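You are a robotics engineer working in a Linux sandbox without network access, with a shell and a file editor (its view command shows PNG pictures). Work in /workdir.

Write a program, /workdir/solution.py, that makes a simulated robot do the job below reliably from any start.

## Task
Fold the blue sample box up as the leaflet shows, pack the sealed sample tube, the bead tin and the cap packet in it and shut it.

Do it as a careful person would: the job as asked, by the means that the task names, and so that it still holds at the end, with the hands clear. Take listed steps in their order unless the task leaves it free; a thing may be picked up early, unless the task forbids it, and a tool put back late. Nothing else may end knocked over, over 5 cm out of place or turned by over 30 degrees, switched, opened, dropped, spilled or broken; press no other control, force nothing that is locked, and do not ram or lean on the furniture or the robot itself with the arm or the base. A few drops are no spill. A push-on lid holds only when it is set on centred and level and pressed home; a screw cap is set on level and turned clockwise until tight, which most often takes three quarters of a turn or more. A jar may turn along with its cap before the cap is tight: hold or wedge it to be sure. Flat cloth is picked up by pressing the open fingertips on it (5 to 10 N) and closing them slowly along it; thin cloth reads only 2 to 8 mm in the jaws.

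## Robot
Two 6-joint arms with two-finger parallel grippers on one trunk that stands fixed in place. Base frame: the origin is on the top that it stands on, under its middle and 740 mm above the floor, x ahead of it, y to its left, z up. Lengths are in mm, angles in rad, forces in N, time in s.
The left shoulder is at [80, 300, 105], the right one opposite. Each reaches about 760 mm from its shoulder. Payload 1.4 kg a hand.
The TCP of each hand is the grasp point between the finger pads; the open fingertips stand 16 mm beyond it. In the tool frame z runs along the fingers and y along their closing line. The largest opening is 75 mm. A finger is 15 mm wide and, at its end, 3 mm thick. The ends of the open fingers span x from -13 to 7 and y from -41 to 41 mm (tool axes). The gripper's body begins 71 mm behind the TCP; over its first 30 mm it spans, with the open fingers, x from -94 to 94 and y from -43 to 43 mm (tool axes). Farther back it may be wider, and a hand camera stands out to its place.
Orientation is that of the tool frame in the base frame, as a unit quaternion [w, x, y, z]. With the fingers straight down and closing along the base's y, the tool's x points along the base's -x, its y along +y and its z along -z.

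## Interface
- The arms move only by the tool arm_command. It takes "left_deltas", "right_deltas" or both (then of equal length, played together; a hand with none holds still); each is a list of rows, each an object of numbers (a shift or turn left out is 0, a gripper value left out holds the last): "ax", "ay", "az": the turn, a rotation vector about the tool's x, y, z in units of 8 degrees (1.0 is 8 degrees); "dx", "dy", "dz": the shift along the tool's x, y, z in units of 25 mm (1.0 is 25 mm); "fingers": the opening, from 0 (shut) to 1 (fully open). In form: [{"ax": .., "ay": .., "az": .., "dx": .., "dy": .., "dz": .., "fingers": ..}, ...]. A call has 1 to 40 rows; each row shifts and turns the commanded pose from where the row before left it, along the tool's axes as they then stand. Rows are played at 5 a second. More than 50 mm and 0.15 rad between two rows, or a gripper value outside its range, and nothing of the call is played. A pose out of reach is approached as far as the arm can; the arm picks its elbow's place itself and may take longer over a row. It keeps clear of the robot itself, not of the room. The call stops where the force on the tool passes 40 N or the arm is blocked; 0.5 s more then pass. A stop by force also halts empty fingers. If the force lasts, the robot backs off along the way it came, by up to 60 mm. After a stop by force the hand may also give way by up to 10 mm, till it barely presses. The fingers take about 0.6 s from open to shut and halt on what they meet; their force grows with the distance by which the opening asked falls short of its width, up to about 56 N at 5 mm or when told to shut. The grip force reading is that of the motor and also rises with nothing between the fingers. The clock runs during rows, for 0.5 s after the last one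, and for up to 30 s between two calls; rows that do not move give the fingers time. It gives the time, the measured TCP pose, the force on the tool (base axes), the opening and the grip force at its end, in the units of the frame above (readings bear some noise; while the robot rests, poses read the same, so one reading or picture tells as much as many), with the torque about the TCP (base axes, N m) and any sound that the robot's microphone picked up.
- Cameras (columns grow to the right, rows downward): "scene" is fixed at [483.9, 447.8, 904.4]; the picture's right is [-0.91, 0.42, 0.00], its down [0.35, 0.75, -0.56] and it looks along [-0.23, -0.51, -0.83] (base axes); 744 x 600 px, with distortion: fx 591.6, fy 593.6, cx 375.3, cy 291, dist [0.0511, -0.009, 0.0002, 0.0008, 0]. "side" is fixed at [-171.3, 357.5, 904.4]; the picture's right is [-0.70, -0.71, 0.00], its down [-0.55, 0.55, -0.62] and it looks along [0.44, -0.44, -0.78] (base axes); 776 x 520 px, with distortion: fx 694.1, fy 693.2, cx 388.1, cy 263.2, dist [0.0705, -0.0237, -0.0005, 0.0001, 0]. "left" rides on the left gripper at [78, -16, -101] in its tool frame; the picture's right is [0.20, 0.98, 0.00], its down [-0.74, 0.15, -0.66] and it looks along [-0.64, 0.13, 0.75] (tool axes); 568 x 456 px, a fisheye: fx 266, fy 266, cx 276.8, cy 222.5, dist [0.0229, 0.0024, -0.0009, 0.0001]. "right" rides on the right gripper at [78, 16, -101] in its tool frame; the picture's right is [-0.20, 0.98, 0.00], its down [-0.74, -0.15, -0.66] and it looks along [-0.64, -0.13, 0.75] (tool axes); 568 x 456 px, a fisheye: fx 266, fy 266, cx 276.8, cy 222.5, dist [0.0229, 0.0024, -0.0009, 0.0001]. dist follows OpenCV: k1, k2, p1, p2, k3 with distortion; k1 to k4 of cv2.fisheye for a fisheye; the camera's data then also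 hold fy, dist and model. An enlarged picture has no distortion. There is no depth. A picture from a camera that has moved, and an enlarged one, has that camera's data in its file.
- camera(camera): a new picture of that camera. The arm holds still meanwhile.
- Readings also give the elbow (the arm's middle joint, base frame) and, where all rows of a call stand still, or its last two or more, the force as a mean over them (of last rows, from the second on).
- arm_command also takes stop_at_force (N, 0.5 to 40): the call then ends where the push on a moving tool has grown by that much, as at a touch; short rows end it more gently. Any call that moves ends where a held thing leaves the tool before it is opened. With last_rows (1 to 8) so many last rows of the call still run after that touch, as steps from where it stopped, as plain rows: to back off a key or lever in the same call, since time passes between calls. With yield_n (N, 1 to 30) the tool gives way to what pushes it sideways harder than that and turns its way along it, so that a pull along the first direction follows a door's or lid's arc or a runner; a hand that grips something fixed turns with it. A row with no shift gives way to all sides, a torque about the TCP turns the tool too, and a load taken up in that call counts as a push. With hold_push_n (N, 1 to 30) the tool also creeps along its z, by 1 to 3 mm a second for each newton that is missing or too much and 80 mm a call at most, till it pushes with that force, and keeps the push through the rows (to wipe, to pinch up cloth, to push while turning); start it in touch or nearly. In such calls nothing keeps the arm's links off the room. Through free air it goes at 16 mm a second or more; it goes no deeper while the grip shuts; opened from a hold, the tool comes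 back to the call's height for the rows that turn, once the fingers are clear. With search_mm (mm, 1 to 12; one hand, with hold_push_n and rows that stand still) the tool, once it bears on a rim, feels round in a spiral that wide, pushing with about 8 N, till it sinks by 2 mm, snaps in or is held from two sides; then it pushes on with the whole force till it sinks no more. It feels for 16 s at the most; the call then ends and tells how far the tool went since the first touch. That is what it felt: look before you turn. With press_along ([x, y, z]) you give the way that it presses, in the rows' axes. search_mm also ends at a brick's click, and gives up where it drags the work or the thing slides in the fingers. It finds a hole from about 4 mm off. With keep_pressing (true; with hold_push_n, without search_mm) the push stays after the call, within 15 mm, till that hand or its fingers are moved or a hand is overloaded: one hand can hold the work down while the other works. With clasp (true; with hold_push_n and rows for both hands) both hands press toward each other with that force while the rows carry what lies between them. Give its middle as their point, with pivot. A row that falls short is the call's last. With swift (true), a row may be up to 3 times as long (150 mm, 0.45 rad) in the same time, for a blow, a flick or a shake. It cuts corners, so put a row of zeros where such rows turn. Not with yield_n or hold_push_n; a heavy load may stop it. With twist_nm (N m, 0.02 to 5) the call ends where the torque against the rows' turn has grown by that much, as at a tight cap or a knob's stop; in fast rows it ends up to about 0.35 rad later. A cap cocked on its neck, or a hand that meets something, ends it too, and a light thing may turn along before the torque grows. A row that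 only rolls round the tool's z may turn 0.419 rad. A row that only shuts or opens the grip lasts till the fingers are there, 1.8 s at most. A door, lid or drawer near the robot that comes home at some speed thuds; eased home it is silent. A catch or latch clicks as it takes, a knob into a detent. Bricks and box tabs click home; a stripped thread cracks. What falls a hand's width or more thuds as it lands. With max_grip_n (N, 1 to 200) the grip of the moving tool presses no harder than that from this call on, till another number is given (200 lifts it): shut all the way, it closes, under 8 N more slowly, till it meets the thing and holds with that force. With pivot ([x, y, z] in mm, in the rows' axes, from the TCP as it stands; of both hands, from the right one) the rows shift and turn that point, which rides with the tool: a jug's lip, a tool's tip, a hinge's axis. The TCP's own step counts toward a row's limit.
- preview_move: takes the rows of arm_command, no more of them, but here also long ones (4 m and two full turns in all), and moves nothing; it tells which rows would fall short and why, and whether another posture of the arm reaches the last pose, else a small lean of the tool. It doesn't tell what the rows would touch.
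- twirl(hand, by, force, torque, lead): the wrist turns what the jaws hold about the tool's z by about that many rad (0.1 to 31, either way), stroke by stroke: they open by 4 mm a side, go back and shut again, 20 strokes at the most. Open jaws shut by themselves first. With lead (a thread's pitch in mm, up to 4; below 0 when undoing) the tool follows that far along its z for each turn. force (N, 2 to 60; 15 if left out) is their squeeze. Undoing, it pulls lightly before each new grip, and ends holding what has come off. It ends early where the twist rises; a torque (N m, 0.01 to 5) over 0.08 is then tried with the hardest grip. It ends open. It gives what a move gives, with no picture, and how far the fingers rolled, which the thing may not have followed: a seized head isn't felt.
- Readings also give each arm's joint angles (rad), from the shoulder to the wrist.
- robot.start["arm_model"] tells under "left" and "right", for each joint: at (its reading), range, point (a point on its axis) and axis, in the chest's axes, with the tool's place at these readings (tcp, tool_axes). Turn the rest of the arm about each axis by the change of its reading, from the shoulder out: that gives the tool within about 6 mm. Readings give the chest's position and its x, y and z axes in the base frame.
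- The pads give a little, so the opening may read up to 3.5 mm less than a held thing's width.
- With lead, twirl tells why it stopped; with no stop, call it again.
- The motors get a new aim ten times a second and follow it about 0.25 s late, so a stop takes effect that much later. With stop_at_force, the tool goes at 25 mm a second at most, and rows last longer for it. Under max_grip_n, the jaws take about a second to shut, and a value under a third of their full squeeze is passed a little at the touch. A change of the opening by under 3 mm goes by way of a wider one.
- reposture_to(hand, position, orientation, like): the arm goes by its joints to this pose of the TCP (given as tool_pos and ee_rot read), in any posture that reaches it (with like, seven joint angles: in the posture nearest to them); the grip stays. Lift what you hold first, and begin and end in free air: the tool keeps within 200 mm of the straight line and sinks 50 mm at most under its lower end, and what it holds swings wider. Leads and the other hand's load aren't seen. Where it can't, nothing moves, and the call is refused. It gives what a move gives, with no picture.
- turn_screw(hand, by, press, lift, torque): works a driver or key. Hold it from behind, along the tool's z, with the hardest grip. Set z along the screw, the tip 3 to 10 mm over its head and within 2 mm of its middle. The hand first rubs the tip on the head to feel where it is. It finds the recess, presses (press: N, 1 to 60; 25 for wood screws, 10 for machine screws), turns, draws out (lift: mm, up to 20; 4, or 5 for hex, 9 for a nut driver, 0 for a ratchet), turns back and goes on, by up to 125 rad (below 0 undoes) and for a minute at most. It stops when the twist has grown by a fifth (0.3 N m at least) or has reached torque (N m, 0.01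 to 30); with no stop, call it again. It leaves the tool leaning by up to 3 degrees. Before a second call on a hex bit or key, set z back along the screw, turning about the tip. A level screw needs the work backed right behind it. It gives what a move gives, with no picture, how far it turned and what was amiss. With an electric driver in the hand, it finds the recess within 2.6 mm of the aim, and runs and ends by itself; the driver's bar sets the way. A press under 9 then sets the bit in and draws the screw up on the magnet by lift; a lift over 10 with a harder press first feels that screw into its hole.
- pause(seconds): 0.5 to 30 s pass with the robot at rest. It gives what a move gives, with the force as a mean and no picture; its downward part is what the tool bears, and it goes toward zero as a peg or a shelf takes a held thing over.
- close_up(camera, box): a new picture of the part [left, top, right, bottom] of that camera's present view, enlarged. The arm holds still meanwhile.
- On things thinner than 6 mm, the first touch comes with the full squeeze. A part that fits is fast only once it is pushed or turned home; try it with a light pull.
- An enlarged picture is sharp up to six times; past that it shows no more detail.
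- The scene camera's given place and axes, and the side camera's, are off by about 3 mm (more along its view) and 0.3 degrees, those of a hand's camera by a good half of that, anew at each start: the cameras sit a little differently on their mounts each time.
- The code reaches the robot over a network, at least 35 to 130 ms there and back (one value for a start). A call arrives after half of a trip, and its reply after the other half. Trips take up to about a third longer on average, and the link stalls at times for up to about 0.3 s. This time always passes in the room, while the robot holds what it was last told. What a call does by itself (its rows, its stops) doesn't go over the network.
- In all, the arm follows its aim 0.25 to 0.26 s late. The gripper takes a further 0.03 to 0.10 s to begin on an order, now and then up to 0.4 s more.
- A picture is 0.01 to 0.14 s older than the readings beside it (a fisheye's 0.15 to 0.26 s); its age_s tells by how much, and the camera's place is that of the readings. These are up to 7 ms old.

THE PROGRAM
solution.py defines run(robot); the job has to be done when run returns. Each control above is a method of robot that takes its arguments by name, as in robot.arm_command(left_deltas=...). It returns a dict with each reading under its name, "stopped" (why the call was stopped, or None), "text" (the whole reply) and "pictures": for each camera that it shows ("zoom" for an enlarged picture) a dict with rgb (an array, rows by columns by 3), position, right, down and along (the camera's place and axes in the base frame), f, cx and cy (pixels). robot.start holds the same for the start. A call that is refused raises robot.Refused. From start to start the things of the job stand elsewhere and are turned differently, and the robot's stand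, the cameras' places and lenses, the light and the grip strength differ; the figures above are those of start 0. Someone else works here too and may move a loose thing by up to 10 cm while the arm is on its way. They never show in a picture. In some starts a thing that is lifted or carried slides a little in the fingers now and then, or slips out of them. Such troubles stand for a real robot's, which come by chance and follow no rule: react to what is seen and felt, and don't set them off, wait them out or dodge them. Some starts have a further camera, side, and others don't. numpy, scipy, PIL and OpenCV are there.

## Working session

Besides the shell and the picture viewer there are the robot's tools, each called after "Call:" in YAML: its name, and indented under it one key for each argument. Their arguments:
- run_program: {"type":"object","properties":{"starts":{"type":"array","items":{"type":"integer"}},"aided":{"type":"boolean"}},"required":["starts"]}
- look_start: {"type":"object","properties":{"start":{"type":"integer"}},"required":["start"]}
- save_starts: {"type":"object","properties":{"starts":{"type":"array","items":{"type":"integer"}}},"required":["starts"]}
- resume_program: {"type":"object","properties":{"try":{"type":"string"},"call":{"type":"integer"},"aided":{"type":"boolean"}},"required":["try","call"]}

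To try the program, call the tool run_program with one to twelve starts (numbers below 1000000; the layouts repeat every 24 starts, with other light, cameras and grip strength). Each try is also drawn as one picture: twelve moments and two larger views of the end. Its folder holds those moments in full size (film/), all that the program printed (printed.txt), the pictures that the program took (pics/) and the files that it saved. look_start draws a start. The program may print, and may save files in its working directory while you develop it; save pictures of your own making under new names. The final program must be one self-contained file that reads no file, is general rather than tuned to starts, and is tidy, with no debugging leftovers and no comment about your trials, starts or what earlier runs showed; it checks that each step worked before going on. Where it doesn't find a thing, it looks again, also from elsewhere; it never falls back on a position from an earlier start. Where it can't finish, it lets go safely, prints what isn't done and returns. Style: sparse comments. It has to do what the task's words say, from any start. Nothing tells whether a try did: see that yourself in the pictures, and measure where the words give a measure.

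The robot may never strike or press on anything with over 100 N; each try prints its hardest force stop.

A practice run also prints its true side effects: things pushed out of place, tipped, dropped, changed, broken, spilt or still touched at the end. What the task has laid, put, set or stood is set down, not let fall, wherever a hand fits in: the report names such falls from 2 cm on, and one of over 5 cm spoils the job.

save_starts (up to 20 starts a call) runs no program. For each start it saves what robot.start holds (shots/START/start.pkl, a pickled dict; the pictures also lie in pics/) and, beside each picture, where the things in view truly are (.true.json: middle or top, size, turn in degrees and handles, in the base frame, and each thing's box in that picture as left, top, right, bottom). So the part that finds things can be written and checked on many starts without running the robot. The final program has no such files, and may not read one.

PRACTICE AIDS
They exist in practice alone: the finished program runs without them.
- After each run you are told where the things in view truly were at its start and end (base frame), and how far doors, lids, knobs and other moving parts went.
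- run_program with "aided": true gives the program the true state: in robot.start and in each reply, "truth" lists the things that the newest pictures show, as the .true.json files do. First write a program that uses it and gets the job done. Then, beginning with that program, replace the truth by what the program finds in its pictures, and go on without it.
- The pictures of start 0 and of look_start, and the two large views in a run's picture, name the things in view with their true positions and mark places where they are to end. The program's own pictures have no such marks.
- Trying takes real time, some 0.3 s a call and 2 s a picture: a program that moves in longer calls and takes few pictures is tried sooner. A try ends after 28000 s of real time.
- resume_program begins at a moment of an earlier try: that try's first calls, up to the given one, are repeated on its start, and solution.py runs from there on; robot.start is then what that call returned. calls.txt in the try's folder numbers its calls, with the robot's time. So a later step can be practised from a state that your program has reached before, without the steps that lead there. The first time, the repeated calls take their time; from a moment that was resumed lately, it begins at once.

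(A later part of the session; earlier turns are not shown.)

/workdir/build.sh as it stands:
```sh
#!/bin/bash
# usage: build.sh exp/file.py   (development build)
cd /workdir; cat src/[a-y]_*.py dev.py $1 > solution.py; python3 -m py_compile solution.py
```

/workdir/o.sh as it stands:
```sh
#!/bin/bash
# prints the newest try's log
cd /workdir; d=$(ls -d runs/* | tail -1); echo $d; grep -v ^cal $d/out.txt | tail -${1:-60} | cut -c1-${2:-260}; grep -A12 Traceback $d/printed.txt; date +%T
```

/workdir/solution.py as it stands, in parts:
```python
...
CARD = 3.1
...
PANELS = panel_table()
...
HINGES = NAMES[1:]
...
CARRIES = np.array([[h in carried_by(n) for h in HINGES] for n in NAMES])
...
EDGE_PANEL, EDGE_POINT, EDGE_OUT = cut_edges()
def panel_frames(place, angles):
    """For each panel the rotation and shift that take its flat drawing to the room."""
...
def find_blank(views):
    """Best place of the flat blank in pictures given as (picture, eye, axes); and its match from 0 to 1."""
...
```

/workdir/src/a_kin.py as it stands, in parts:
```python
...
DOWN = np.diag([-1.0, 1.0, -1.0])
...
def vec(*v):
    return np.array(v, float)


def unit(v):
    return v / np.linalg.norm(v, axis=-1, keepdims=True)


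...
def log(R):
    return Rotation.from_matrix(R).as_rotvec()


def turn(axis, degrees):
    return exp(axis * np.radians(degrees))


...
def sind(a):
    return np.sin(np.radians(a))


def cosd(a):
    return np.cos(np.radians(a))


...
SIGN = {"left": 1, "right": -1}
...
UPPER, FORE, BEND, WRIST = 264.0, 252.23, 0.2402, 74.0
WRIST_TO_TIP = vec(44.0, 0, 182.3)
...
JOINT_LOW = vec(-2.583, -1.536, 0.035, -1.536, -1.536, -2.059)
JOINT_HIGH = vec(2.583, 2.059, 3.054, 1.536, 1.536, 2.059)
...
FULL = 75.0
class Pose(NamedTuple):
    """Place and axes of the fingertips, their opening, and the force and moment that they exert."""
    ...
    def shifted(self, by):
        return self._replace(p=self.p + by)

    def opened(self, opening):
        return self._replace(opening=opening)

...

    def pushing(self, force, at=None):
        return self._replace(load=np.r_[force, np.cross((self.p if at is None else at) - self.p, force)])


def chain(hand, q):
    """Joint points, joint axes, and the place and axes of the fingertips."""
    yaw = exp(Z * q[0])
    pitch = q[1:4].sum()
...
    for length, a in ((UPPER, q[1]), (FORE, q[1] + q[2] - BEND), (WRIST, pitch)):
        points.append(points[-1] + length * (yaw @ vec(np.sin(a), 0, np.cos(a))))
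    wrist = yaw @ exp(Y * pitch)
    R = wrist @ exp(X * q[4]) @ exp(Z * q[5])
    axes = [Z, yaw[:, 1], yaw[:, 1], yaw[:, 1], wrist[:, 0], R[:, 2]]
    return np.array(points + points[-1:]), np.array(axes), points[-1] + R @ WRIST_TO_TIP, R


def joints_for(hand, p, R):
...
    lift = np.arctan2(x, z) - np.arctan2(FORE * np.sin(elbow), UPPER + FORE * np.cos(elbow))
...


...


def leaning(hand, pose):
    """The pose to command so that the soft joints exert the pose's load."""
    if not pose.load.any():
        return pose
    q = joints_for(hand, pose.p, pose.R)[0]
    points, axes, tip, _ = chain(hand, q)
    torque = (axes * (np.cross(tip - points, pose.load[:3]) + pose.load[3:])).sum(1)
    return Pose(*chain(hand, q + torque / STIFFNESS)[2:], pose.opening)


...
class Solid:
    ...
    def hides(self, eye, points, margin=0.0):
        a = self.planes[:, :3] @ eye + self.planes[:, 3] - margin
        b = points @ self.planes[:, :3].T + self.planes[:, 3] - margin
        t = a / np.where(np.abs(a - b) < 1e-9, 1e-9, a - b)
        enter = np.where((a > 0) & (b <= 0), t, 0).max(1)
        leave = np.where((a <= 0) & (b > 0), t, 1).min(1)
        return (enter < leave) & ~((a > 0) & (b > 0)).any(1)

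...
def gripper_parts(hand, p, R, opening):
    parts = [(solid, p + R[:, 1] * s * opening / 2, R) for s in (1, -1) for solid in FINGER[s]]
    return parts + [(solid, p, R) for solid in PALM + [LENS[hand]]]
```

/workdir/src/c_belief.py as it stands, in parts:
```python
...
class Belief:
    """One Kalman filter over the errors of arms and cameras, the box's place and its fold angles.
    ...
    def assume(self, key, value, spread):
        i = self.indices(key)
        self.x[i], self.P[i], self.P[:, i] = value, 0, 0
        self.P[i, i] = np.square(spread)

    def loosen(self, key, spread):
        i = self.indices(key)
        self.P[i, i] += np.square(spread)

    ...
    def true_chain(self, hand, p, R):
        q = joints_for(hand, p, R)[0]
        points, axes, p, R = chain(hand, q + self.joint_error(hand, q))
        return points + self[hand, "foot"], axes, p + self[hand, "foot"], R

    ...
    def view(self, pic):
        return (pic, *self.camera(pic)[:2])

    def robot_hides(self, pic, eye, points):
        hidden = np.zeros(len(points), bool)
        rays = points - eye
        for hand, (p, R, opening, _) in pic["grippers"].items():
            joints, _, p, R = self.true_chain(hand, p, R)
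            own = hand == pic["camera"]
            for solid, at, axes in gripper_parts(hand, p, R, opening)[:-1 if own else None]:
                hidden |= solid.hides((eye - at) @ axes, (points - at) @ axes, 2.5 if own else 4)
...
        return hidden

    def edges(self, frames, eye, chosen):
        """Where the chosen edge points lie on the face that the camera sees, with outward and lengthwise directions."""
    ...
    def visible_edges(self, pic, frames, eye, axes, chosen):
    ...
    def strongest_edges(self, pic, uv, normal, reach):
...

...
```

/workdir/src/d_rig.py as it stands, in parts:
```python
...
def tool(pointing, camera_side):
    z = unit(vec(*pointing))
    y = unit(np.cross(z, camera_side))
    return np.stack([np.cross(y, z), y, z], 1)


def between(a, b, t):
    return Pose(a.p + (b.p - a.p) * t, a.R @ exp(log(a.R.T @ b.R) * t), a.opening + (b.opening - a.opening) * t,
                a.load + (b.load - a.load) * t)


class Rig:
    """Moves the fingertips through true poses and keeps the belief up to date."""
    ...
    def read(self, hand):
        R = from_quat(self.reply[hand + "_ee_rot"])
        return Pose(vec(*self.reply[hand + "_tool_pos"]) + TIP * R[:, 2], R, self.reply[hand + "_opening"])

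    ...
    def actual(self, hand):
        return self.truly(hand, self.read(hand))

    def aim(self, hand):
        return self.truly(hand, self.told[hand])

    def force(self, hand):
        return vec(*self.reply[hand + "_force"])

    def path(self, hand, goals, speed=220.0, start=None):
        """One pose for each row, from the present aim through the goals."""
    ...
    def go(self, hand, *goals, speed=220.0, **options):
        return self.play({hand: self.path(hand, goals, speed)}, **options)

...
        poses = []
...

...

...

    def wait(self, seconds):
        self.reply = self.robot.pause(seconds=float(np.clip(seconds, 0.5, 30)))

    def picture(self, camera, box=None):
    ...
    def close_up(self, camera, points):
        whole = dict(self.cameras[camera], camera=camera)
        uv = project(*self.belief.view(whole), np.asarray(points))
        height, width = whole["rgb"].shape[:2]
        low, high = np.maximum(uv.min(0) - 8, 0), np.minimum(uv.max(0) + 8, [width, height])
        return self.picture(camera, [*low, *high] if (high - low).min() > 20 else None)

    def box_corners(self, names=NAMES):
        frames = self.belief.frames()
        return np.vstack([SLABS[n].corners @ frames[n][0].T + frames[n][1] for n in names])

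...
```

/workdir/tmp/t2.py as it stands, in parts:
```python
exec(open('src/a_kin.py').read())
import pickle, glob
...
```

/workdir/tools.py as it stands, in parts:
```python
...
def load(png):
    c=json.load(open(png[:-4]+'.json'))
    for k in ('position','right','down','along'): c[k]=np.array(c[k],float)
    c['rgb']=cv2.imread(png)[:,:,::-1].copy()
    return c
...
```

```bash
cd /workdir && python3 - <<'E'
s=open('src/a_kin.py').read()
i=s.index("def joints_for"); j=s.index("def leaning")
s=s[:i]+'''def joints_for(hand, p, R):
    """Joint angles for fingertip poses, and how far they are inside their limits."""
    w = p - R @ WRIST_TO_TIP - FOOT[hand]
    yaw = np.arctan2(w[..., 1], w[..., 0])
    c, s = np.cos(yaw)[..., None], np.sin(yaw)[..., None]
    ahead, across = c * R[..., 0, :] + s * R[..., 1, :], c * R[..., 1, :] - s * R[..., 0, :]
    pitch = np.arctan2(ahead[..., 2], R[..., 2, 2]) % (2 * np.pi)
    x, z = np.hypot(w[..., 0], w[..., 1]) - 20 - WRIST * np.sin(pitch), w[..., 2] - WRIST * np.cos(pitch)
    stretch = (x * x + z * z - UPPER ** 2 - FORE ** 2) / (2 * UPPER * FORE)
    elbow = np.arccos(np.clip(stretch, -1, 1))
    lift = np.arctan2(x, z) - np.arctan2(FORE * np.sin(elbow), UPPER + FORE * np.cos(elbow))
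    q = np.stack([yaw, lift, elbow + BEND, pitch - lift - elbow - BEND,
                  -np.arcsin(np.clip(across[..., 2], -1, 1)), np.arctan2(across[..., 0], across[..., 1])], -1)
    return q, np.minimum(np.minimum(q - JOINT_LOW, JOINT_HIGH - q).min(-1), 2 * (1 - stretch))


def ease(hand, p, R):
    """How comfortably fingertip poses are reached: inside the joints' limits, clear of the arm's foot and the mast."""
    q, margin = joints_for(hand, p, R)
    margin = np.minimum(margin, 1.35 + SIGN[hand] * q[..., 0])
    for corner in HAND_CORNERS:
        at = p + R @ corner
        for post, radius in ((FOOT[hand], 70), (np.zeros(3), 70)):
            margin = np.minimum(margin, (np.hypot(at[..., 0] - post[0], at[..., 1] - post[1]) - radius) / 200)
    return margin


'''+s[j:]
s=s.replace('''UPPER, FORE, BEND''','''FOOT = {hand: vec(60, 300 * s, 105) for hand, s in SIGN.items()}
HAND_CORNERS = [vec(0, 0, 0), vec(94, 0, -117), vec(-94, 40, -90), vec(-94, -40, -90), vec(-44, 0, -220)]
UPPER, FORE, BEND''')
s=s.replace('''    foot = vec(60, 300 * SIGN[hand], 105)
    shoulder = foot + 20 * yaw[:, 0]
    points = [foot, shoulder]
''','''    points = [FOOT[hand], FOOT[hand] + 20 * yaw[:, 0]]
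''')
s=s.replace('''    def pushing(self''','''    def placed(self, R, t):
        return Pose(R @ self.p + t, R @ self.R, self.opening, np.r_[R @ self.load[:3], R @ self.load[3:]])

    def pushing(self''')
open('src/a_kin.py','w').write(s)

s=open('src/c_belief.py').read()
s+='''
    def scan(self, pics, name, angles):
        """The angle, out of those given, at which the panel's edges fit the pictures best."""
        carried = np.flatnonzero(CARRIES[EDGE_PANEL, HINGES.index(name)])
        folds, scores = self["folds"].copy(), np.zeros(len(angles))
        for pic, eye, axes in map(self.view, pics):
            for k, angle in enumerate(angles):
                folds[HINGES.index(name)] = angle
                frames = panel_frames(self["place"], folds)
                free = carried[~self.robot_hides(pic, eye, self.edges(frames, eye, carried)[0])]
                chosen, _, uv, normal = self.visible_edges(pic, frames, eye, axes, free)
                if len(chosen):
                    miss, good = self.strongest_edges(pic, uv, normal, 3.5)
                    scores[k] += (good * (1 - (miss / 4.5) ** 2) - 0.3).sum()
        return angles[scores.argmax()], scores.max()
'''
s=s.replace('''        for hand, (p, R, opening, _) in pic["grippers"].items():
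            joints, _, p, R = self.true_chain(hand, p, R)
            own = hand == pic["camera"]
            for solid, at, axes in gripper_parts(hand, p, R, opening)[:-1 if own else None]:
                hidden |= solid.hides((eye - at) @ axes, (points - at) @ axes, 2.5 if own else 4)
            for a, b in zip([joints[0] - 80 * Z, *joints[1:4]], joints[1:5]):
                for c in np.linspace(a, b, 7):
                    t = np.clip(rays @ (c - eye) / (rays * rays).sum(1), 0, 1)
                    hidden |= np.linalg.norm(eye + t[:, None] * rays - c, axis=1) < 42
''','''        for hand, (p, R, opening, _) in pic["grippers"].items():
            joints, _, p, R = self.true_chain(hand, p, R)
            own = hand == pic["camera"]
            for solid, at, axes in gripper_parts(hand, p, R, opening)[:-1 if own else None]:
                hidden |= solid.hides((eye - at) @ axes, (points - at) @ axes, 2.5 if own else 4)
            beads = np.linspace([joints[0] - 80 * Z, *joints[1:4]], joints[1:5], 7).reshape(-1, 3) - eye
            t = np.clip(rays @ beads.T / (rays * rays).sum(1)[:, None], 0, 1)
            hidden |= (np.linalg.norm(t[..., None] * rays[:, None] - beads, axis=2) < 42).any(1)
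''')
open('src/c_belief.py','w').write(s)

s=open('src/d_rig.py').read()
s=s.replace('''    def wait(self, seconds):''','''    def crossing(self, hand, goal, height):
        """Poses that go up to the height, over and down to the goal, the wrist turning as its joints allow."""
        ends = [pose.shifted(max(0, height - pose.p[2]) * Z)._replace(load=np.zeros(6)) for pose in (self.aim(hand), goal)]
        first, last = (np.clip(joints_for(hand, e.p, e.R)[0], JOINT_LOW + 0.06, JOINT_HIGH - 0.06) for e in ends)
        poses = []
        for t in np.linspace(0, 1, 2 + int(np.abs(last - first).max() / 0.11)):
            p, R = chain(hand, first + (last - first) * t)[2:]
            line = between(*ends, t)
            poses.append(Pose(vec(p[0], p[1], max(p[2], line.p[2])), R, line.opening))
        return poses + [goal]

    def travel(self, goals, height=80.0):
        return self.play({hand: self.path(hand, self.crossing(hand, goal, height)) for hand, goal in goals.items()})

    def on_box(self, *poses):
        return [pose.placed(*self.belief.frames()["floor"]) for pose in poses]

    def wait(self, seconds):''')
s+='''
    def pictures(self, *cameras):
        corners = self.box_corners()
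        corners = np.vstack([corners - 10, corners + 10, corners + 45 * Z])
        return [self.picture(c) if c in SIGN else self.close_up(c, corners)
                for c in cameras if c in SIGN or c in self.cameras]
'''
open('src/d_rig.py','w').write(s)
E
cat > src/f_strokes.py <<'E'


# ---------------------------------------------------------------- strokes, as poses in the box's frame

INNER, OUTER, MIDDLE = 1, -1, 0
LENGTH = {"side": 42.3, "wing": 34.3, "flap": 32.5, "inner": 40.1}
KEPT = 0.58


class Crease:
    """A section through a crease: u runs from it into the parent panel, which lies flat, and z up.

    A tilt above zero points the fingers the way of u. The inner finger is the one over the parent.
    """

    def __init__(self, name, at, flip):
        _, pivot, axis, _ = PANELS[name]
        self.origin = vec(*pivot, 0) + at * np.abs(axis)
        self.along, self.u = flip * axis, np.cross(axis, Z)
        self.length = LENGTH.get(name.rstrip("+-"))

    def pose(self, u, z, tilt, opening, finger=INNER, force=(0, 0)):
        at = self.origin + u * self.u + z * Z
        closing = cosd(tilt) * self.u + sind(tilt) * Z
        pose = Pose(at - finger * closing * opening / 2, tool(sind(tilt) * self.u - cosd(tilt) * Z, self.along), opening)
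        return pose.pushing(force[0] * self.u + force[1] * Z, at)

    def edge(self, angle):
        return vec(-self.length * cosd(angle) - CARD / 2 * sind(angle),
                   CARD / 2 + self.length * sind(angle) - CARD / 2 * cosd(angle))

    def stance(self, angle):
        """Where the inner finger stands so that the open outer one clears the panel's edge."""
        return min(FULL - 6 + self.edge(min(angle, 88))[0], self.length + 12)

    def prise(self, top=50):
        """Both fingers land, grip the flat panel's edge against the parent and lever it up."""
        u = self.stance(0)
        land = [self.pose(u, 14, 2.7, FULL), self.pose(u, 3.5, 2.7, FULL), self.pose(u, 2.3, 2.7, FULL, force=(0, -16))]
        lever = []
        for angle in np.arange(0, top + 1, 2.5):
            du, dz = vec(u, CARD + 0.8) - self.edge(angle)
            lever.append(self.pose(u, 2, np.degrees(np.arctan2(dz - 1, du)), np.hypot(du, dz) - 2, force=(0, -18)).opened(0))
        tilt = np.degrees(np.arctan2(dz - 1, du))
        leave = [self.pose(u, 2, tilt, FULL - 10, force=(0, -14)), self.pose(u, 3, tilt, FULL - 6), self.pose(u, 16, tilt / 2, FULL)]
        return land, lever, leave

    def roll(self, rest, peak, steepest=30):
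        """The inner finger holds the parent down while the outer one carries the raised panel over and presses it."""
        u = self.stance(rest)
        foot = vec(u, CARD)
        land = [self.pose(u, 14, 0, FULL), self.pose(u, 3.5, 0, FULL), self.pose(u, 2.3, 0, FULL, force=(0, -16))]
        carry, angle = [], rest - 3.0
        while True:
            du, dz = foot - self.edge(angle)
            depth = self.edge(rest - 3)[1] - CARD - 0.1 * (min(angle, 65) - rest + 3)
            tilt = np.degrees(np.arctan2(dz, du) + np.arcsin(np.clip(depth / np.hypot(du, dz), -1, 1)))
            tilt = np.clip(tilt, -steepest, 0)
            if angle + tilt < 90:
                opening = du * cosd(tilt) + dz * sind(tilt)
            else:
                opening = (u * sind(angle) + CARD / 2 * (1 + cosd(angle))) / sind(angle + tilt)
            carry.append(self.pose(u, 2, tilt, opening - 1 - min(angle, 120) / 100, force=(0, -18 - min(angle, 120) / 25)))
            if angle >= peak:
                break
            angle = min(peak, angle + (3 if angle < 65 else 6))
        leave = [self.pose(u, 2, tilt, 45, force=(0, -16)), self.pose(u, 2, tilt / 2, FULL, force=(0, -14)),
                 self.pose(u, 3.5, tilt / 3, FULL), self.pose(u, 50, 0, FULL)]
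        return land, carry, leave
E
cat > dev.py <<'E'


# ---------------------------------------------------------------- development aids
import pickle, time, sys
np.set_printoptions(precision=1, suppress=True, linewidth=200)
OUT = open("out.txt", "a", buffering=1)
def say(*a): print(*a, file=OUT)
SHORT = {"left side":"side-","right side":"side+","left front ear":"fore-","right front ear":"fore+","left back ear":"hind-","right back ear":"hind+","left lid wing":"wing-","right lid wing":"wing+","front wall":"front","wall top":"rim","inner wall":"inner","back wall":"back","lid":"lid","lid flap":"flap"}
LAST = {}
def truth(rig, every=False):
    s = ""
    for t in rig.reply.get("truth") or []:
        if t["name"] == "blue sample box":
            v = "box %g %g %g z%g t%g " % (*t["centre"][:2], t["yaw"], t["centre"][2], t["tilt"])
            if v != LAST.get("box") or every: s = v + s
            LAST["box"] = v
        n = SHORT.get(t["name"][16:])
        if n and (abs(t["now"] - LAST.get(n, 0)) >= 1.5 or every and abs(t["now"]) > 1.5): s += "%s=%.0f " % (n, t["now"]); LAST[n] = t["now"]
    return s
def angle(rig, name):
    return next((t["now"] for t in rig.reply.get("truth") or [] if SHORT.get(t["name"][16:]) == name), np.nan)
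def inbox(rig, p):
    F = rig.belief.frames()["floor"]; return (p - F[1]) @ F[0]
def show(rig, tag, *hands):
    s = "%5.1f #%d %s" % (rig.reply["clock"], rig.robot.n, tag)
    B = rig.belief.frames()["floor"][0]
    for h in hands:
        a, m = rig.actual(h), rig.aim(h)
        s += " |%s %s d%s r%s F%s o%.1f g%.0f" % (h[0], inbox(rig, a.p), (a.p - m.p) @ B, np.degrees(log(a.R @ m.R.T)) @ B, np.round(rig.force(h) @ B).astype(int), a.opening, rig.reply[h + "_finger_force"])
    extra = [l[:150] for l in rig.reply["text"].split("\n") if l and not l.startswith(("left_", "right_", "chest", "clock", "left joints", "right joints"))]
    say(" ".join(s.split()), truth(rig), extra or "")
def caller():
    f = sys._getframe(2)
    while f.f_code.co_name in ("go", "travel", "play", "<lambda>"): f = f.f_back
    return "%s:%d" % (f.f_code.co_name, f.f_lineno)
_play, _update, _wait = Rig.play, Belief.update, Rig.wait
CUT = [0]
def play(rig, paths, **o):
    RIG[:] = [rig]; n = max(map(len, paths.values())); k = CUT[0] or n
    for first in range(0, n, k):
        ok = _play(rig, {h: p[first:first + k] or p[-1:] for h, p in paths.items()}, **o); show(rig, caller(), *paths)
        if not ok: break
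    return ok
def wait(rig, s):
    _wait(rig, s); show(rig, "wait")
RIG = []
def update(b, pics, tries=1):
    t0 = time.time(); n = _update(b, pics, tries); err = ""
    if RIG:
        for h in HINGES:
            e = b[h] - angle(RIG[0], h)
            if abs(e) > 2.5: err += " !%s %.0f(%.0f)" % (h, b[h], b[h] - e)
    say("   seen", [p["camera"] for p in pics], sum(n.values()), b["place"], err, "%.1fs" % (time.time() - t0))
    return n
Rig.play, Belief.update, Rig.wait = play, update, wait
def save(rig, name):
    pickle.dump((rig.belief.x, rig.belief.P, {h: tuple(t) for h, t in rig.told.items()}, {n: dict(c, rgb=c["rgb"].shape) for n, c in rig.cameras.items()}, getattr(rig, "extra", None), rig.robot.n), open(name + ".pkl", "wb"))
    say("SAVED", name, "call", rig.robot.n, truth(rig, True))
class Counted:
    def __init__(self, robot): self.r, self.n, self.start = robot, 0, robot.start
    def __getattr__(self, k):
        f = getattr(self.r, k)
        if k == "Refused": return f
        def g(**a):
            self.n += 1
            return f(**a)
        return g
def restore(robot, path):
    x, P, told, cams, extra, n = pickle.load(open("/workdir/runs/" + path + ".pkl", "rb"))
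    robot = Counted(robot); robot.n = n; robot.start = dict(robot.pause(seconds=0.5), pictures={n: dict(c, rgb=np.zeros(c["rgb"], np.uint8)) for n, c in cams.items()})
    rig = Rig(robot); rig.belief.x, rig.belief.P, rig.told, rig.extra = x, P, {h: Pose(*t) for h, t in told.items()}, extra
    RIG[:] = [rig]
    return rig
def calibrate(rig, hand, n=4):
    b = rig.belief; c = b.frames()["floor"][1]
    foot = vec(60, 300 * SIGN[hand], 0)
    c = vec(max(c[0], 250), c[1], 0)
    d = unit(c - foot); lat = np.cross(Z, d); near = np.linalg.norm(c - foot) < 330
    for k, (back, fw, sd, roll, z) in enumerate([(0, 0, 0, 0, 100), (30, 20, 25, 45, 80), (30, 10, -25, -45, 80), (0, 5, 0, 0, 60)][:n]):
        if not near: back += 50; fw += 15
        R = turn(lat, -fw) @ turn(d, sd) @ turn(Z, roll) @ tool(-Z, -d)
        ok = rig.go(hand, Pose(c - back * d + z * Z, R, FULL))
        counts = b.update([rig.picture(hand)], 5)
def begin(robot):
    rig = Rig(Counted(robot)); b = rig.belief; RIG[:] = [rig]
    pics = [dict(p, camera=n, grippers={h: rig.read(h) for h in SIGN}) for n, p in rig.cameras.items()]
    place, score = find_blank([b.view(pics[0])]); b.assume("place", place, [12, 12, 3])
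    for p in pics: b.update([p], 4)
    return rig
def best_variant(rig, hand, make, variants):
    R, t = rig.belief.frames()["floor"]; out = []
    for v in variants:
        P = [p.placed(R, t) for p in make(*v)]
        out.append((ease(hand, np.array([p.p for p in P]), np.array([p.R for p in P])).min(), v))
    say("variants", [(round(float(m), 2), v) for m, v in out])
    return max(out)[1]
E
cat > exp/e9.py <<'E'
def measure(rig, H, name, lo, hi):
    b = rig.belief; b.loosen("place", [4, 4, 1.5]); b.assume(name, (lo + hi) / 2, 30)
    pics = rig.pictures(H, "scene")
    x, P = b.x.copy(), b.P.copy()
    b.assume(name, 0.5 * (lo + hi), 0.01); b.update(pics)
    t0 = time.time(); a, sc = b.scan(pics, name, np.arange(lo, hi, 2.0)); say("scan", a, sc, time.time() - t0)
    b.x, b.P = x, P; b.assume(name, a, 2); b.update(pics); say("measured", name, round(b[name], 1), angle(rig, name))
def fold(rig, H, name, ats, wanted):
    b = rig.belief
    at, flip = best_variant(rig, H, lambda at, f: sum(Crease(name, at, f).prise(), []), [(a, f) for a in ats for f in (1, -1)])
    c = Crease(name, at, flip)
    for k in range(4):
        rest = b[name]
        if rest > wanted - 4: return True
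        rig.travel({H: rig.on_box(c.pose(c.stance(rest), 55, 0, FULL))[0]}, 55)
        if k == 0: b.loosen("place", [3, 3, 1]); b.update(rig.pictures(H))
        if rest < 15:
            land, lever, leave = (rig.on_box(*p) for p in c.prise())
            rig.go(H, land[0]); rig.go(H, *land[1:], speed=60)
            rig.go(H, *[lever[0]] * 5, max_grip_n=8)
            CUT[0] = 7; rig.go(H, *lever); CUT[0] = 0
            rig.wait(3)
            rig.go(H, *leave, rig.on_box(c.pose(c.stance(0), 55, 0, FULL))[0], speed=120, max_grip_n=200)
            measure(rig, H, name, -2, 42)
        else:
            land, carry, leave = (rig.on_box(*p) for p in c.roll(rest, min(wanted / KEPT, 150 if rest < 60 else 170)))
            rig.go(H, land[0]); rig.go(H, *land[1:], speed=60)
            CUT[0] = 6; rig.go(H, *carry); CUT[0] = 0
            rig.wait(6)
            rig.go(H, *leave, speed=120)
            measure(rig, H, name, rest - 5, 110)
def run(robot):
    rig = begin(robot); b = rig.belief
    calibrate(rig, "right"); save(rig, "cal")
    if fold(rig, "right", "side-", (-30, 0, 30), 90):
        save(rig, "side1")
        fold(rig, "right", "side+", (-30, 0, 30), 90)
        save(rig, "side2")
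E
./build.sh exp/e9.py && python3 - <<'E'
import sys; sys.path.insert(0,'/workdir')
import os; os.chdir('/workdir/tmp')
from solution import *
c=Crease("side-",0,1)
def d(P):
    for p in P:
        y=p.R[:,1]*np.sign(p.R[:,1]@c.u); f=lambda q: vec((q-c.origin)@c.u,q[2])
        print(f(p.p-y*p.opening/2),f(p.p+y*p.opening/2),"t %.0f o %.1f"%(np.degrees(np.arcsin(y[2])),p.opening))
d(c.roll(26,150)[1][::2]); print(); d(c.prise()[1][::4])
print(ease("right",vec(300,-300,10),DOWN), joints_for("right",vec(397.5,-297.4,131.3-16),DOWN))
E
```

```text
[-38.3   2. ] [30.3  2. ] t 0 o 68.6
[-37.3   6.6] [30.3  2. ] t -4 o 67.8
[-35.9  11. ] [30.3  2. ] t -8 o 66.8
[-33.9  15.2] [30.3  2. ] t -12 o 65.6
[-31.6  19.2] [30.3  2. ] t -16 o 64.2
[-28.8  22.8] [30.3  2. ] t -19 o 62.6
[-25.6  26.1] [30.3  2. ] t -23 o 60.9
[-22.1  29.1] [30.3  2. ] t -27 o 59.0
[-16.2  28.8] [30.3  2. ] t -30 o 53.7
[-10.1  25.3] [30.3  2. ] t -30 o 46.7
[-3.2 21.3] [30.3  2. ] t -30 o 38.7
[ 4.3 17. ] [30.3  2. ] t -30 o 30.0
[10.1 13.7] [30.3  2. ] t -30 o 23.4
[13.1 11.9] [30.3  2. ] t -30 o 19.8
[16.5  9.9] [30.3  2. ] t -30 o 15.9

[-6.8  0.6] [-6.8  0.6] t 2 o 0.0
[-6.6  4.2] [-6.6  4.2] t -4 o 0.0
[-5.7  7.6] [-5.7  7.6] t -10 o 0.0
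[-4.3 10.9] [-4.3 10.9] t -16 o 0.0
[-2.3 13.9] [-2.3 13.9] t -22 o 0.0
[ 0.2 16.4] [ 0.2 16.4] t -29 o 0.0
0.38 (array([ 0. ,  0.4,  1.3,  1.4, -0. ,  0. ]), np.float64(0.0983904678411105))
```

Call:
run_program:
  starts: [9]
  aided: true

```text
start 9: the program ran to its end; ended at 88 s after 53 calls; force stops 0; side effects: none; picture: runs/026_start9/film.png
truly, at the start (base frame, mm): blue sample box middle [269.0, -196.0, 2.0], turned -176.0 degrees; sealed sample tube middle [282.0, 241.0, 21.0], turned -37.0 degrees; blue sample box inside top [269.0, -197.0, 3.0], turned -176.0 degrees; bead tin middle [191.0, 189.0, 18.0], turned -37.0 degrees; cap packet middle [258.0, 139.0, 18.0], turned -33.0 degrees; blue sample box left back ear middle [377.0, -279.0, 2.0], turned to 0.0 degrees (shut 90.0, open 0.0); blue sample box left lid wing middle [374.0, -368.0, 2.0], turned to 0.0 degrees (shut 90.0, open 0.0); blue sample box left side middle [372.0, -189.0, 2.0], turned to 0.0 degrees (shut 90.0, open 0.0); blue sample box back wall middle [275.0, -286.0, 2.0], turned to -0.0 degrees (shut 90.0, open 0.0); blue sample box lid middle [281.0, -372.0, 2.0], turned to 0.0 degrees (shut 90.0, open 0.0); sample board middle [251.0, 200.0, 7.0], turned -37.0 degrees; blue sample box lid flap middle [286.0, -452.0, 2.0], turned to 0.0 degrees (shut 90.0, open 0.0); blue sample box left front ear middle [365.0, -96.0, 2.0], turned to -0.0 degrees (shut 90.0, open 0.0); blue sample box right lid wing middle [188.0, -380.0, 2.0], turned to 0.0 degrees (shut 90.0, open 0.0); blue sample box right back ear middle [172.0, -292.0, 2.0], turned to 0.0 degrees (shut 90.0, open 0.0); blue sample box front wall middle [263.0, -105.0, 2.0], turned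 to -0.0 degrees (shut 90.0, open 0.0)
truly, at the end (base frame, mm): blue sample box middle [286.0, -196.0, 2.0], turned -177.0 degrees; sealed sample tube middle [282.0, 241.0, 21.0], turned -37.0 degrees; blue sample box inside top [286.0, -198.0, 3.0], turned -177.0 degrees; bead tin middle [191.0, 189.0, 18.0], turned -37.0 degrees; cap packet middle [258.0, 139.0, 18.0], turned -33.0 degrees; blue sample box left side middle [387.0, -192.0, 10.0], turned to 24.0 degrees (shut 90.0, open 0.0); blue sample box left back ear middle [391.0, -282.0, 10.0], turned to 0.3 degrees (shut 90.0, open 0.0); blue sample box back wall middle [290.0, -287.0, 2.0], turned to 0.1 degrees (shut 90.0, open 0.0); blue sample box left front ear middle [383.0, -99.0, 10.0], turned to -0.0 degrees (shut 90.0, open 0.0); blue sample box left lid wing middle [387.0, -371.0, 2.0], turned to 0.1 degrees (shut 90.0, open 0.0); blue sample box front wall middle [282.0, -106.0, 2.0], turned to 0.2 degrees (shut 90.0, open 0.0); blue sample box wall top middle [281.0, -81.0, 2.0], turned to -0.0 degrees (shut 90.0, open 0.0); blue sample box lid middle [294.0, -372.0, 2.0], turned to -0.1 degrees (shut 90.0, open 0.0); blue sample box inner wall middle [280.0, -56.0, 2.0], turned to -0.0 degrees (shut 90.0, open 0.0); blue sample box right side middle [183.0, -201.0, 2.0], turned to 0.1 degrees (shut 90.0, open 0.0); blue sample box right back ear middle [188.0, -291.0, 2.0], turned to 0.3 degrees (shut 90.0, open 0.0)
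truly, parts that move: blue sample box left back ear turns from 90 (shut) to 0 (open) degrees: 0 at the start, 0 to 0.3 on the way, 0.3 at the end; blue sample box left lid wing turns from 90 (shut) to 0 (open) degrees: 0 at the start, 0 to 0.1 on the way, 0.1 at the end; blue sample box left side turns from 90 (shut) to 0 (open) degrees: 0 at the start, 0 to 49.4 on the way, 24 at the end; blue sample box back wall turns from 90 (shut) to 0 (open) degrees: -0 at the start, -0 to 0.3 on the way, 0.1 at the end; blue sample box lid turns from 90 (shut) to 0 (open) degrees: 0 at the start, -0.2 to 0 on the way, -0.1 at the end; blue sample box lid flap turns from 90 (shut) to 0 (open) degrees: 0 at the start, 0 to 0 on the way, 0 at the end; blue sample box left front ear turns from 90 (shut) to 0 (open) degrees: -0 at the start, -0 to -0 on the way, -0 at the end; blue sample box right lid wing turns from 90 (shut) to 0 (open) degrees: 0 at the start, 0 to 0 on the way, 0 at the end
```

```bash
cd /workdir && ./o.sh 120 190
```

```text
runs/026_start9
   seen ['scene'] [482 428] [ 259.8 -175.2 -176.6]  0.1s
   seen ['side'] [507 468] [ 266.7 -181.4 -176.3]  0.1s
2.2 #1 calibrate:848 |r [ 0.2 -1.2 100.6] d[ 0.2 -1.2 0.6] r[-0.1 -0.3 -0.1] F[-2 -1 0] o74.9 g0 box 269 -196 -176 z2 t0  
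   seen ['right'] [309 296] [ 264.8 -183.6 -176.3]  0.1s
4.8 #3 calibrate:848 |r [25.3 11.2 79.8] d[ 0.4 0.1 -0.2] r[ 0.1 -0.1 -0.1] F[-1 1 1] o74.9 g0  
   seen ['right'] [302 278] [ 265.7 -185.4 -176.2]  0.1s
8.6 #5 calibrate:848 |r [26.3 10.1 79.6] d[ 0.5 0.8 -0.4] r[-0.1 -0.2 0.3] F[ 1 0 -1] o74.9 g0  
   seen ['right'] [370 346] [ 265.2 -185.4 -176.3]  0.1s
11.1 #7 calibrate:848 |r [-2.4 -4.2 59.8] d[-0.7 -0.2 -0.2] r[0.2 0.2 0.1] F[1 0 0] o74.9 g0  
   seen ['right'] [283 271] [ 265.1 -185.4 -176.3]  0.0s
SAVED cal call 8 box 269 -196 -176 z2 t0 
variants [(0.49, (-30, 1)), (0.13, (-30, -1)), (0.51, (0, 1)), (0.25, (0, -1)), (0.52, (30, 1)), (0.37, (30, -1))]
14.7 #9 fold:877 |r [-91.2 30.7 54.8] d[ 1.1 0.7 -0.2] r[-0.2 0. 0. ] F[ 1 1 -1] o74.9 g0  
   seen ['right'] [278 253] [ 266.2 -185.8 -176.3]  0.1s
15.9 #11 fold:881 |r [-92.6 31.2 12.5] d[-0.3 1.2 0.3] r[-0. 0.1 -0.1] F[1 0 1] o74.9 g0  
17.1 #12 fold:881 |r [-92. 30.4 0.2] d[ 0.3 0.4 -0.3] r[ 0.3 -0. -0.1] F[ 4 -1 18] o74.4 g0  
19.3 #13 fold:882 |r [-89.8 30.9 -0.3] d[-1.5 0.9 -0.9] r[0.3 0.5 0. ] F[-2 -3 22] o64.3 g9  
21.8 #14 fold:883 |r [-82.5 31.1 4. ] d[ 5.2 1.1 -1.9] r[ 0.3 -0.8 -0.3] F[-1 -3 24] o49.2 g0 box 270 -196 -176 z2 t0  
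23.9 #15 fold:883 |r [-69.1 32.1 4.5] d[16.2 2.1 -7.2] r[-0. -3.4 -0.8] F[ 4 -3 18] o14.4 g0 box 274 -196 -177 z2 t0  
26.0 #16 fold:883 |r [-64.6 32.5 3.4] d[ 16.6 2.5 -13.1] r[-0.4 -4.3 -0.8] F[ 1 -1 9] o0.0 g0 box 278 -196 -177 z2 t0  
29.6 #17 wait  
31.6 #18 fold:885 |r [-89.5 30.1 55.2] d[2.8 0.1 0.2] r[0.1 0. 0. ] F[1 0 0] o74.9 g0 box 275 -196 -176 z2 t0  
   seen ['right', 'scene'] [662 475] [ 270.2 -186.3 -176.6]  !side- 20(0) 0.2s
scan 2.0 106.76187239113125 0.28206944465637207
   seen ['right', 'scene'] [665 606] [ 270.5 -186.2 -176.6]  0.1s
measured side- -0.1 0.5
33.7 #21 fold:877 |r [-91.4 30.1 55. ] d[ 0.9 0.1 -0. ] r[-0. 0.2 0.2] F[ 1 0 -1] o74.9 g0  
34.5 #22 fold:881 |r [-92.6 28.6 13.2] d[-0.3 -1.4 1. ] r[-0.1 0.1 -0.1] F[0 0 0] o74.9 g0  
35.8 #23 fold:881 |r [-92.3 29.4 -0.2] d[-0. -0.6 -0.8] r[ 0.1 -0.1 -0.1] F[ 5 -1 18] o74.4 g0  
37.9 #24 fold:882 |r [-91.6 29.5 -1. ] d[-3.3 -0.5 -1.6] r[-0.3 0.7 -0.1] F[-3 -4 22] o63.6 g8 box 276 -196 -177 z2 t0  
40.5 #25 fold:883 |r [-84.7 29.6 3.7] d[ 3. -0.4 -2.2] r[-0.3 -0.5 -0.2] F[ 0 -2 21] o48.5 g0  
42.6 #26 fold:883 |r [-71. 30.9 3.7] d[14.3 0.9 -8. ] r[-0.2 -3.1 -0.7] F[ 3 -2 16] o13.9 g0 box 280 -196 -177 z2 t0  
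44.8 #27 fold:883 |r [-66.5 31.2 3. ] d[ 14.7 1.2 -13.4] r[-1. -3.8 -0.5] F[-1 0 4] o0.0 g13 box 285 -197 -177 z2 t0  
48.4 #28 wait  
50.4 #29 fold:885 |r [-91.9 31.7 55.1] d[0.4 1.7 0.1] r[ 0.2 0.2 -0.1] F[2 0 0] o74.6 g0 box 278 -196 -177 z2 t0  
   seen ['right', 'scene'] [652 481] [ 273.7 -186.3 -177. ]  !side- 20(0) 0.1s
scan 2.0 114.04899903998987 0.2803831100463867
   seen ['right', 'scene'] [655 602] [ 273.9 -186.3 -177. ]  0.1s
measured side- 0.4 0.5
52.4 #32 fold:877 |r [-92.6 31.2 54.6] d[-0.3 1.2 -0.4] r[0.4 0.2 0.4] F[ 0 0 -1] o74.6 g0  
53.2 #33 fold:881 |r [-93. 31.1 13.1] d[-0.8 1.1 0.9] r[0.3 0.2 0. ] F[1 0 1] o74.6 g0  
54.5 #34 fold:881 |r [-93.3 29.9 -1.4] d[-1.1 -0.1 -2. ] r[-0.2 0.4 0. ] F[ 4 -2 18] o74.2 g0  
56.6 #35 fold:882 |r [-90.5 29.6 -1.6] d[-2.2 -0.4 -2.2] r[-0.1 0.3 0. ] F[-2 -1 21] o65.8 g10 box 279 -197 -177 z2 t0  
58.8 #36 fold:883 |r [-88.2 30.6 3.2] d[-0.5 0.6 -2.8] r[ 0.1 -0.3 -0.1] F[-2 -3 23] o65.0 g6 side-=15  
61.1 #37 fold:883 |r [-77. 30.8 6.1] d[ 8.3 0.8 -5.6] r[ 0.2 -1.7 -0.3] F[ 2 -1 18] o39.4 g0 box 281 -197 -177 z2 t0 side-=2  
63.1 #38 fold:883 |r [-65.6 31.7 2.5] d[ 15.6 1.7 -13.9] r[-0.2 -3.8 -0.7] F[ 2 -1 10] o2.4 g0 box 288 -197 -178 z2 t0  
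66.7 #39 wait box 289 -196 -178 z2 t0  
68.7 #40 fold:885 |r [-90.8 30.1 54. ] d[ 1.5 0.1 -1. ] r[-0.1 0.3 -0.1] F[2 1 0] o74.4 g0 box 285 -196 -177 z2 t0  
   seen ['right', 'scene'] [657 495] [ 280.5 -186.2 -177.4]  !side- 20(2) 0.2s
scan 4.0 114.72726094857482 0.2629058361053467
   seen ['right', 'scene'] [659 606] [ 280.6 -186.2 -177.4]  0.1s
measured side- 2.3 2.2
70.8 #43 fold:877 |r [-92.2 31. 54.7] d[ 0.1 1. -0.3] r[-0.2 0.2 0.1] F[1 1 0] o74.4 g0  
71.7 #44 fold:881 |r [-90.8 30.4 13.1] d[1.5 0.4 0.8] r[-0.1 0.5 -0.1] F[ 0 -1 1] o74.4 g0  
72.9 #45 fold:881 |r [-92. 29.3 -0.9] d[ 0.2 -0.7 -1.4] r[ 0.1 0.1 -0.1] F[ 3 -2 20] o74.2 g0  
75.0 #46 fold:882 |r [-90.3 29.2 -1.2] d[-2. -0.8 -1.8] r[0.2 0.1 0.1] F[-2 -2 21] o64.6 g10  
77.1 #47 fold:883 |r [-87.8 30.1 3.4] d[-0.1 0.1 -2.5] r[0.1 0. 0. ] F[-1 -3 22] o63.6 g6 side-=17  
79.6 #48 fold:883 |r [-84. 30.4 8.9] d[ 1.3 0.4 -2.8] r[ 0.1 -0. -0.1] F[ 1 -1 24] o61.4 g8 side-=33  
81.8 #49 fold:883 |r [-80.3 30.6 13.6] d[ 1. 0.6 -2.8] r[ 0.1 0.1 -0.2] F[ 0 -1 19] o56.6 g5 side-=49  
85.4 #50 wait  
87.4 #51 fold:885 |r [-90.4 29.9 55.5] d[ 1.9 -0.1 0.5] r[-0.1 0.5 -0.1] F[1 1 0] o74.9 g0 box 286 -196 -177 z2 t0 side-=24  
   seen ['right', 'scene'] [648 520] [ 281.8 -186.3 -177.4]  !side- 20(24) 0.1s
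scan 24.0 108.35435567372588 0.22954821586608887
   seen ['right', 'scene'] [648 575] [ 281.9 -186.3 -177.5]  0.1s
measured side- 24.4 24.0
14:27:07
```

```bash
cd /workdir && cat > exp/e10.py <<'E'
def tplace(rig):
    T = [t for t in rig.reply["truth"] if t["name"] == "blue sample box"][0]
    return vec(*T["centre"][:2], T["yaw"])
def run(robot):
    rig = restore(robot, "026_start9/cal"); b = rig.belief; H = "right"; name = "side-"
    Rig.play = _play; Rig.wait = _wait
    c = Crease(name, 0, 1); u = c.stance(0)
    rig.travel({H: rig.on_box(c.pose(u, 55, 0, FULL))[0]}, 55)
    b.update(rig.pictures(H)); off = b["place"] - tplace(rig)
    def rep(tag):
        a = rig.actual(H); R, t = b.frames()["floor"]; p = (a.p - t) @ R - c.origin; y = R.T @ a.R[:, 1]; y = y * np.sign(y @ c.u)
        f = lambda q: vec(q @ c.u, q[2])
        say("  ", tag, "B", f(p - y * a.opening / 2), "A", f(p + y * a.opening / 2), "F", f(rig.force(H) @ R), "o", a.opening, "g", rig.reply[H + "_finger_force"], "angle", angle(rig, name), rig.reply["stopped"] or "")
    for force, t0 in ((8, 2.7), (12, 2.7), (16, 2.7), (5, 2.7), (12, 4.5), (16, 4.5), (20, 6), (8, 2.7), (12, 2.7), (16, 4.5)):
        b.x[b.at["place"]] = tplace(rig) + off
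        say("force", force, "t", t0, tplace(rig))
        go = lambda *p, **o: rig.go(H, *rig.on_box(*p), **o)
        go(c.pose(u, 8, t0, FULL), max_grip_n=200); go(c.pose(u, 3.5, t0, FULL), c.pose(u, 2.3, t0, FULL, force=(0, -16)), speed=60); rep("down")
        go(*[c.pose(u, 2, t0, 66, force=(0, -18)).opened(0)] * 4, max_grip_n=force); rep("shut")
        go(*[c.pose(u, 2, t, 66, force=(0, -18)).opened(0) for t in np.linspace(t0, -1.5, 5)]); rep("up")
        rig.wait(2); rep("2 s")
        go(c.pose(u, 2, 2, FULL, force=(0, -16)), c.pose(u, 2, 2, FULL, force=(0, -16)), c.pose(u, 3.5, 2, FULL), c.pose(u, 8, 2, FULL), speed=100, max_grip_n=200)
E
./build.sh exp/e10.py
```

```text
(no output)
```

Call:
resume_program:
  try: "026_start9"
  call: 8
  aided: true

```text
start 9: the program ran to its end; ended at 112 s after 63 calls; force stops 0; side effects: none; picture: runs/027_start9/film.png
truly, at the start (base frame, mm): blue sample box middle [269.0, -196.0, 2.0], turned -176.0 degrees; sealed sample tube middle [282.0, 241.0, 21.0], turned -37.0 degrees; blue sample box inside top [269.0, -197.0, 3.0], turned -176.0 degrees; bead tin middle [191.0, 189.0, 18.0], turned -37.0 degrees; cap packet middle [258.0, 139.0, 18.0], turned -33.0 degrees; blue sample box left back ear middle [377.0, -279.0, 2.0], turned to 0.0 degrees (shut 90.0, open 0.0); blue sample box left lid wing middle [374.0, -368.0, 2.0], turned to 0.0 degrees (shut 90.0, open 0.0); blue sample box left side middle [372.0, -189.0, 2.0], turned to 0.0 degrees (shut 90.0, open 0.0); blue sample box back wall middle [275.0, -286.0, 2.0], turned to -0.0 degrees (shut 90.0, open 0.0); blue sample box lid middle [281.0, -372.0, 2.0], turned to 0.0 degrees (shut 90.0, open 0.0); sample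 board middle [251.0, 200.0, 7.0], turned -37.0 degrees; blue sample box lid flap middle [286.0, -452.0, 2.0], turned to 0.0 degrees (shut 90.0, open 0.0); blue sample box left front ear middle [365.0, -96.0, 2.0], turned to -0.0 degrees (shut 90.0, open 0.0); blue sample box right lid wing middle [188.0, -380.0, 2.0], turned to 0.0 degrees (shut 90.0, open 0.0); blue sample box right back ear middle [172.0, -292.0, 2.0], turned to 0.0 degrees (shut 90.0, open 0.0); blue sample box front wall middle [263.0, -105.0, 2.0], turned to -0.0 degrees (shut 90.0, open 0.0)
truly, at the end (base frame, mm): blue sample box middle [277.0, -199.0, 2.0], turned -176.0 degrees; sealed sample tube middle [282.0, 241.0, 21.0], turned -37.0 degrees; blue sample box inside top [277.0, -200.0, 3.0], turned -176.0 degrees; bead tin middle [191.0, 189.0, 18.0], turned -37.0 degrees; cap packet middle [258.0, 139.0, 18.0], turned -33.0 degrees; blue sample box left side middle [380.0, -192.0, 2.0], turned to 0.3 degrees (shut 90.0, open 0.0); blue sample box left back ear middle [386.0, -282.0, 2.0], turned to 0.3 degrees (shut 90.0, open 0.0); blue sample box left front ear middle [374.0, -99.0, 2.0], turned to -0.0 degrees (shut 90.0, open 0.0); blue sample box back wall middle [283.0, -289.0, 2.0], turned to 0.0 degrees (shut 90.0, open 0.0); blue sample box front wall middle [271.0, -108.0, 2.0], turned to 0.0 degrees (shut 90.0, open 0.0); blue sample box wall top middle [270.0, -83.0, 2.0], turned to -0.0 degrees (shut 90.0, open 0.0); blue sample box inner wall middle [268.0, -59.0, 2.0], turned to -0.0 degrees (shut 90.0, open 0.0); blue sample box left lid wing middle [382.0, -371.0, 2.0], turned to 0.1 degrees (shut 90.0, open 0.0); blue sample box right side middle [174.0, -206.0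, 2.0], turned to 0.0 degrees (shut 90.0, open 0.0); blue sample box lid middle [289.0, -375.0, 2.0], turned to -0.1 degrees (shut 90.0, open 0.0); blue sample box right back ear middle [181.0, -295.0, 2.0], turned to 0.1 degrees (shut 90.0, open 0.0)
truly, parts that move: blue sample box left back ear turns from 90 (shut) to 0 (open) degrees: 0 at the start, 0 to 0.3 on the way, 0.3 at the end; blue sample box left lid wing turns from 90 (shut) to 0 (open) degrees: 0 at the start, 0 to 0.1 on the way, 0.1 at the end; blue sample box left side turns from 90 (shut) to 0 (open) degrees: 0 at the start, 0 to 9.6 on the way, 0.3 at the end; blue sample box back wall turns from 90 (shut) to 0 (open) degrees: -0 at the start, -0 to 0.2 on the way, 0 at the end; blue sample box lid turns from 90 (shut) to 0 (open) degrees: 0 at the start, -0.1 to 0 on the way, -0.1 at the end; blue sample box lid flap turns from 90 (shut) to 0 (open) degrees: 0 at the start, 0 to 0 on the way, 0 at the end; blue sample box left front ear turns from 90 (shut) to 0 (open) degrees: -0 at the start, -0 to -0 on the way, -0 at the end; blue sample box right lid wing turns from 90 (shut) to 0 (open) degrees: 0 at the start, 0 to 0 on the way, 0 at the end
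```

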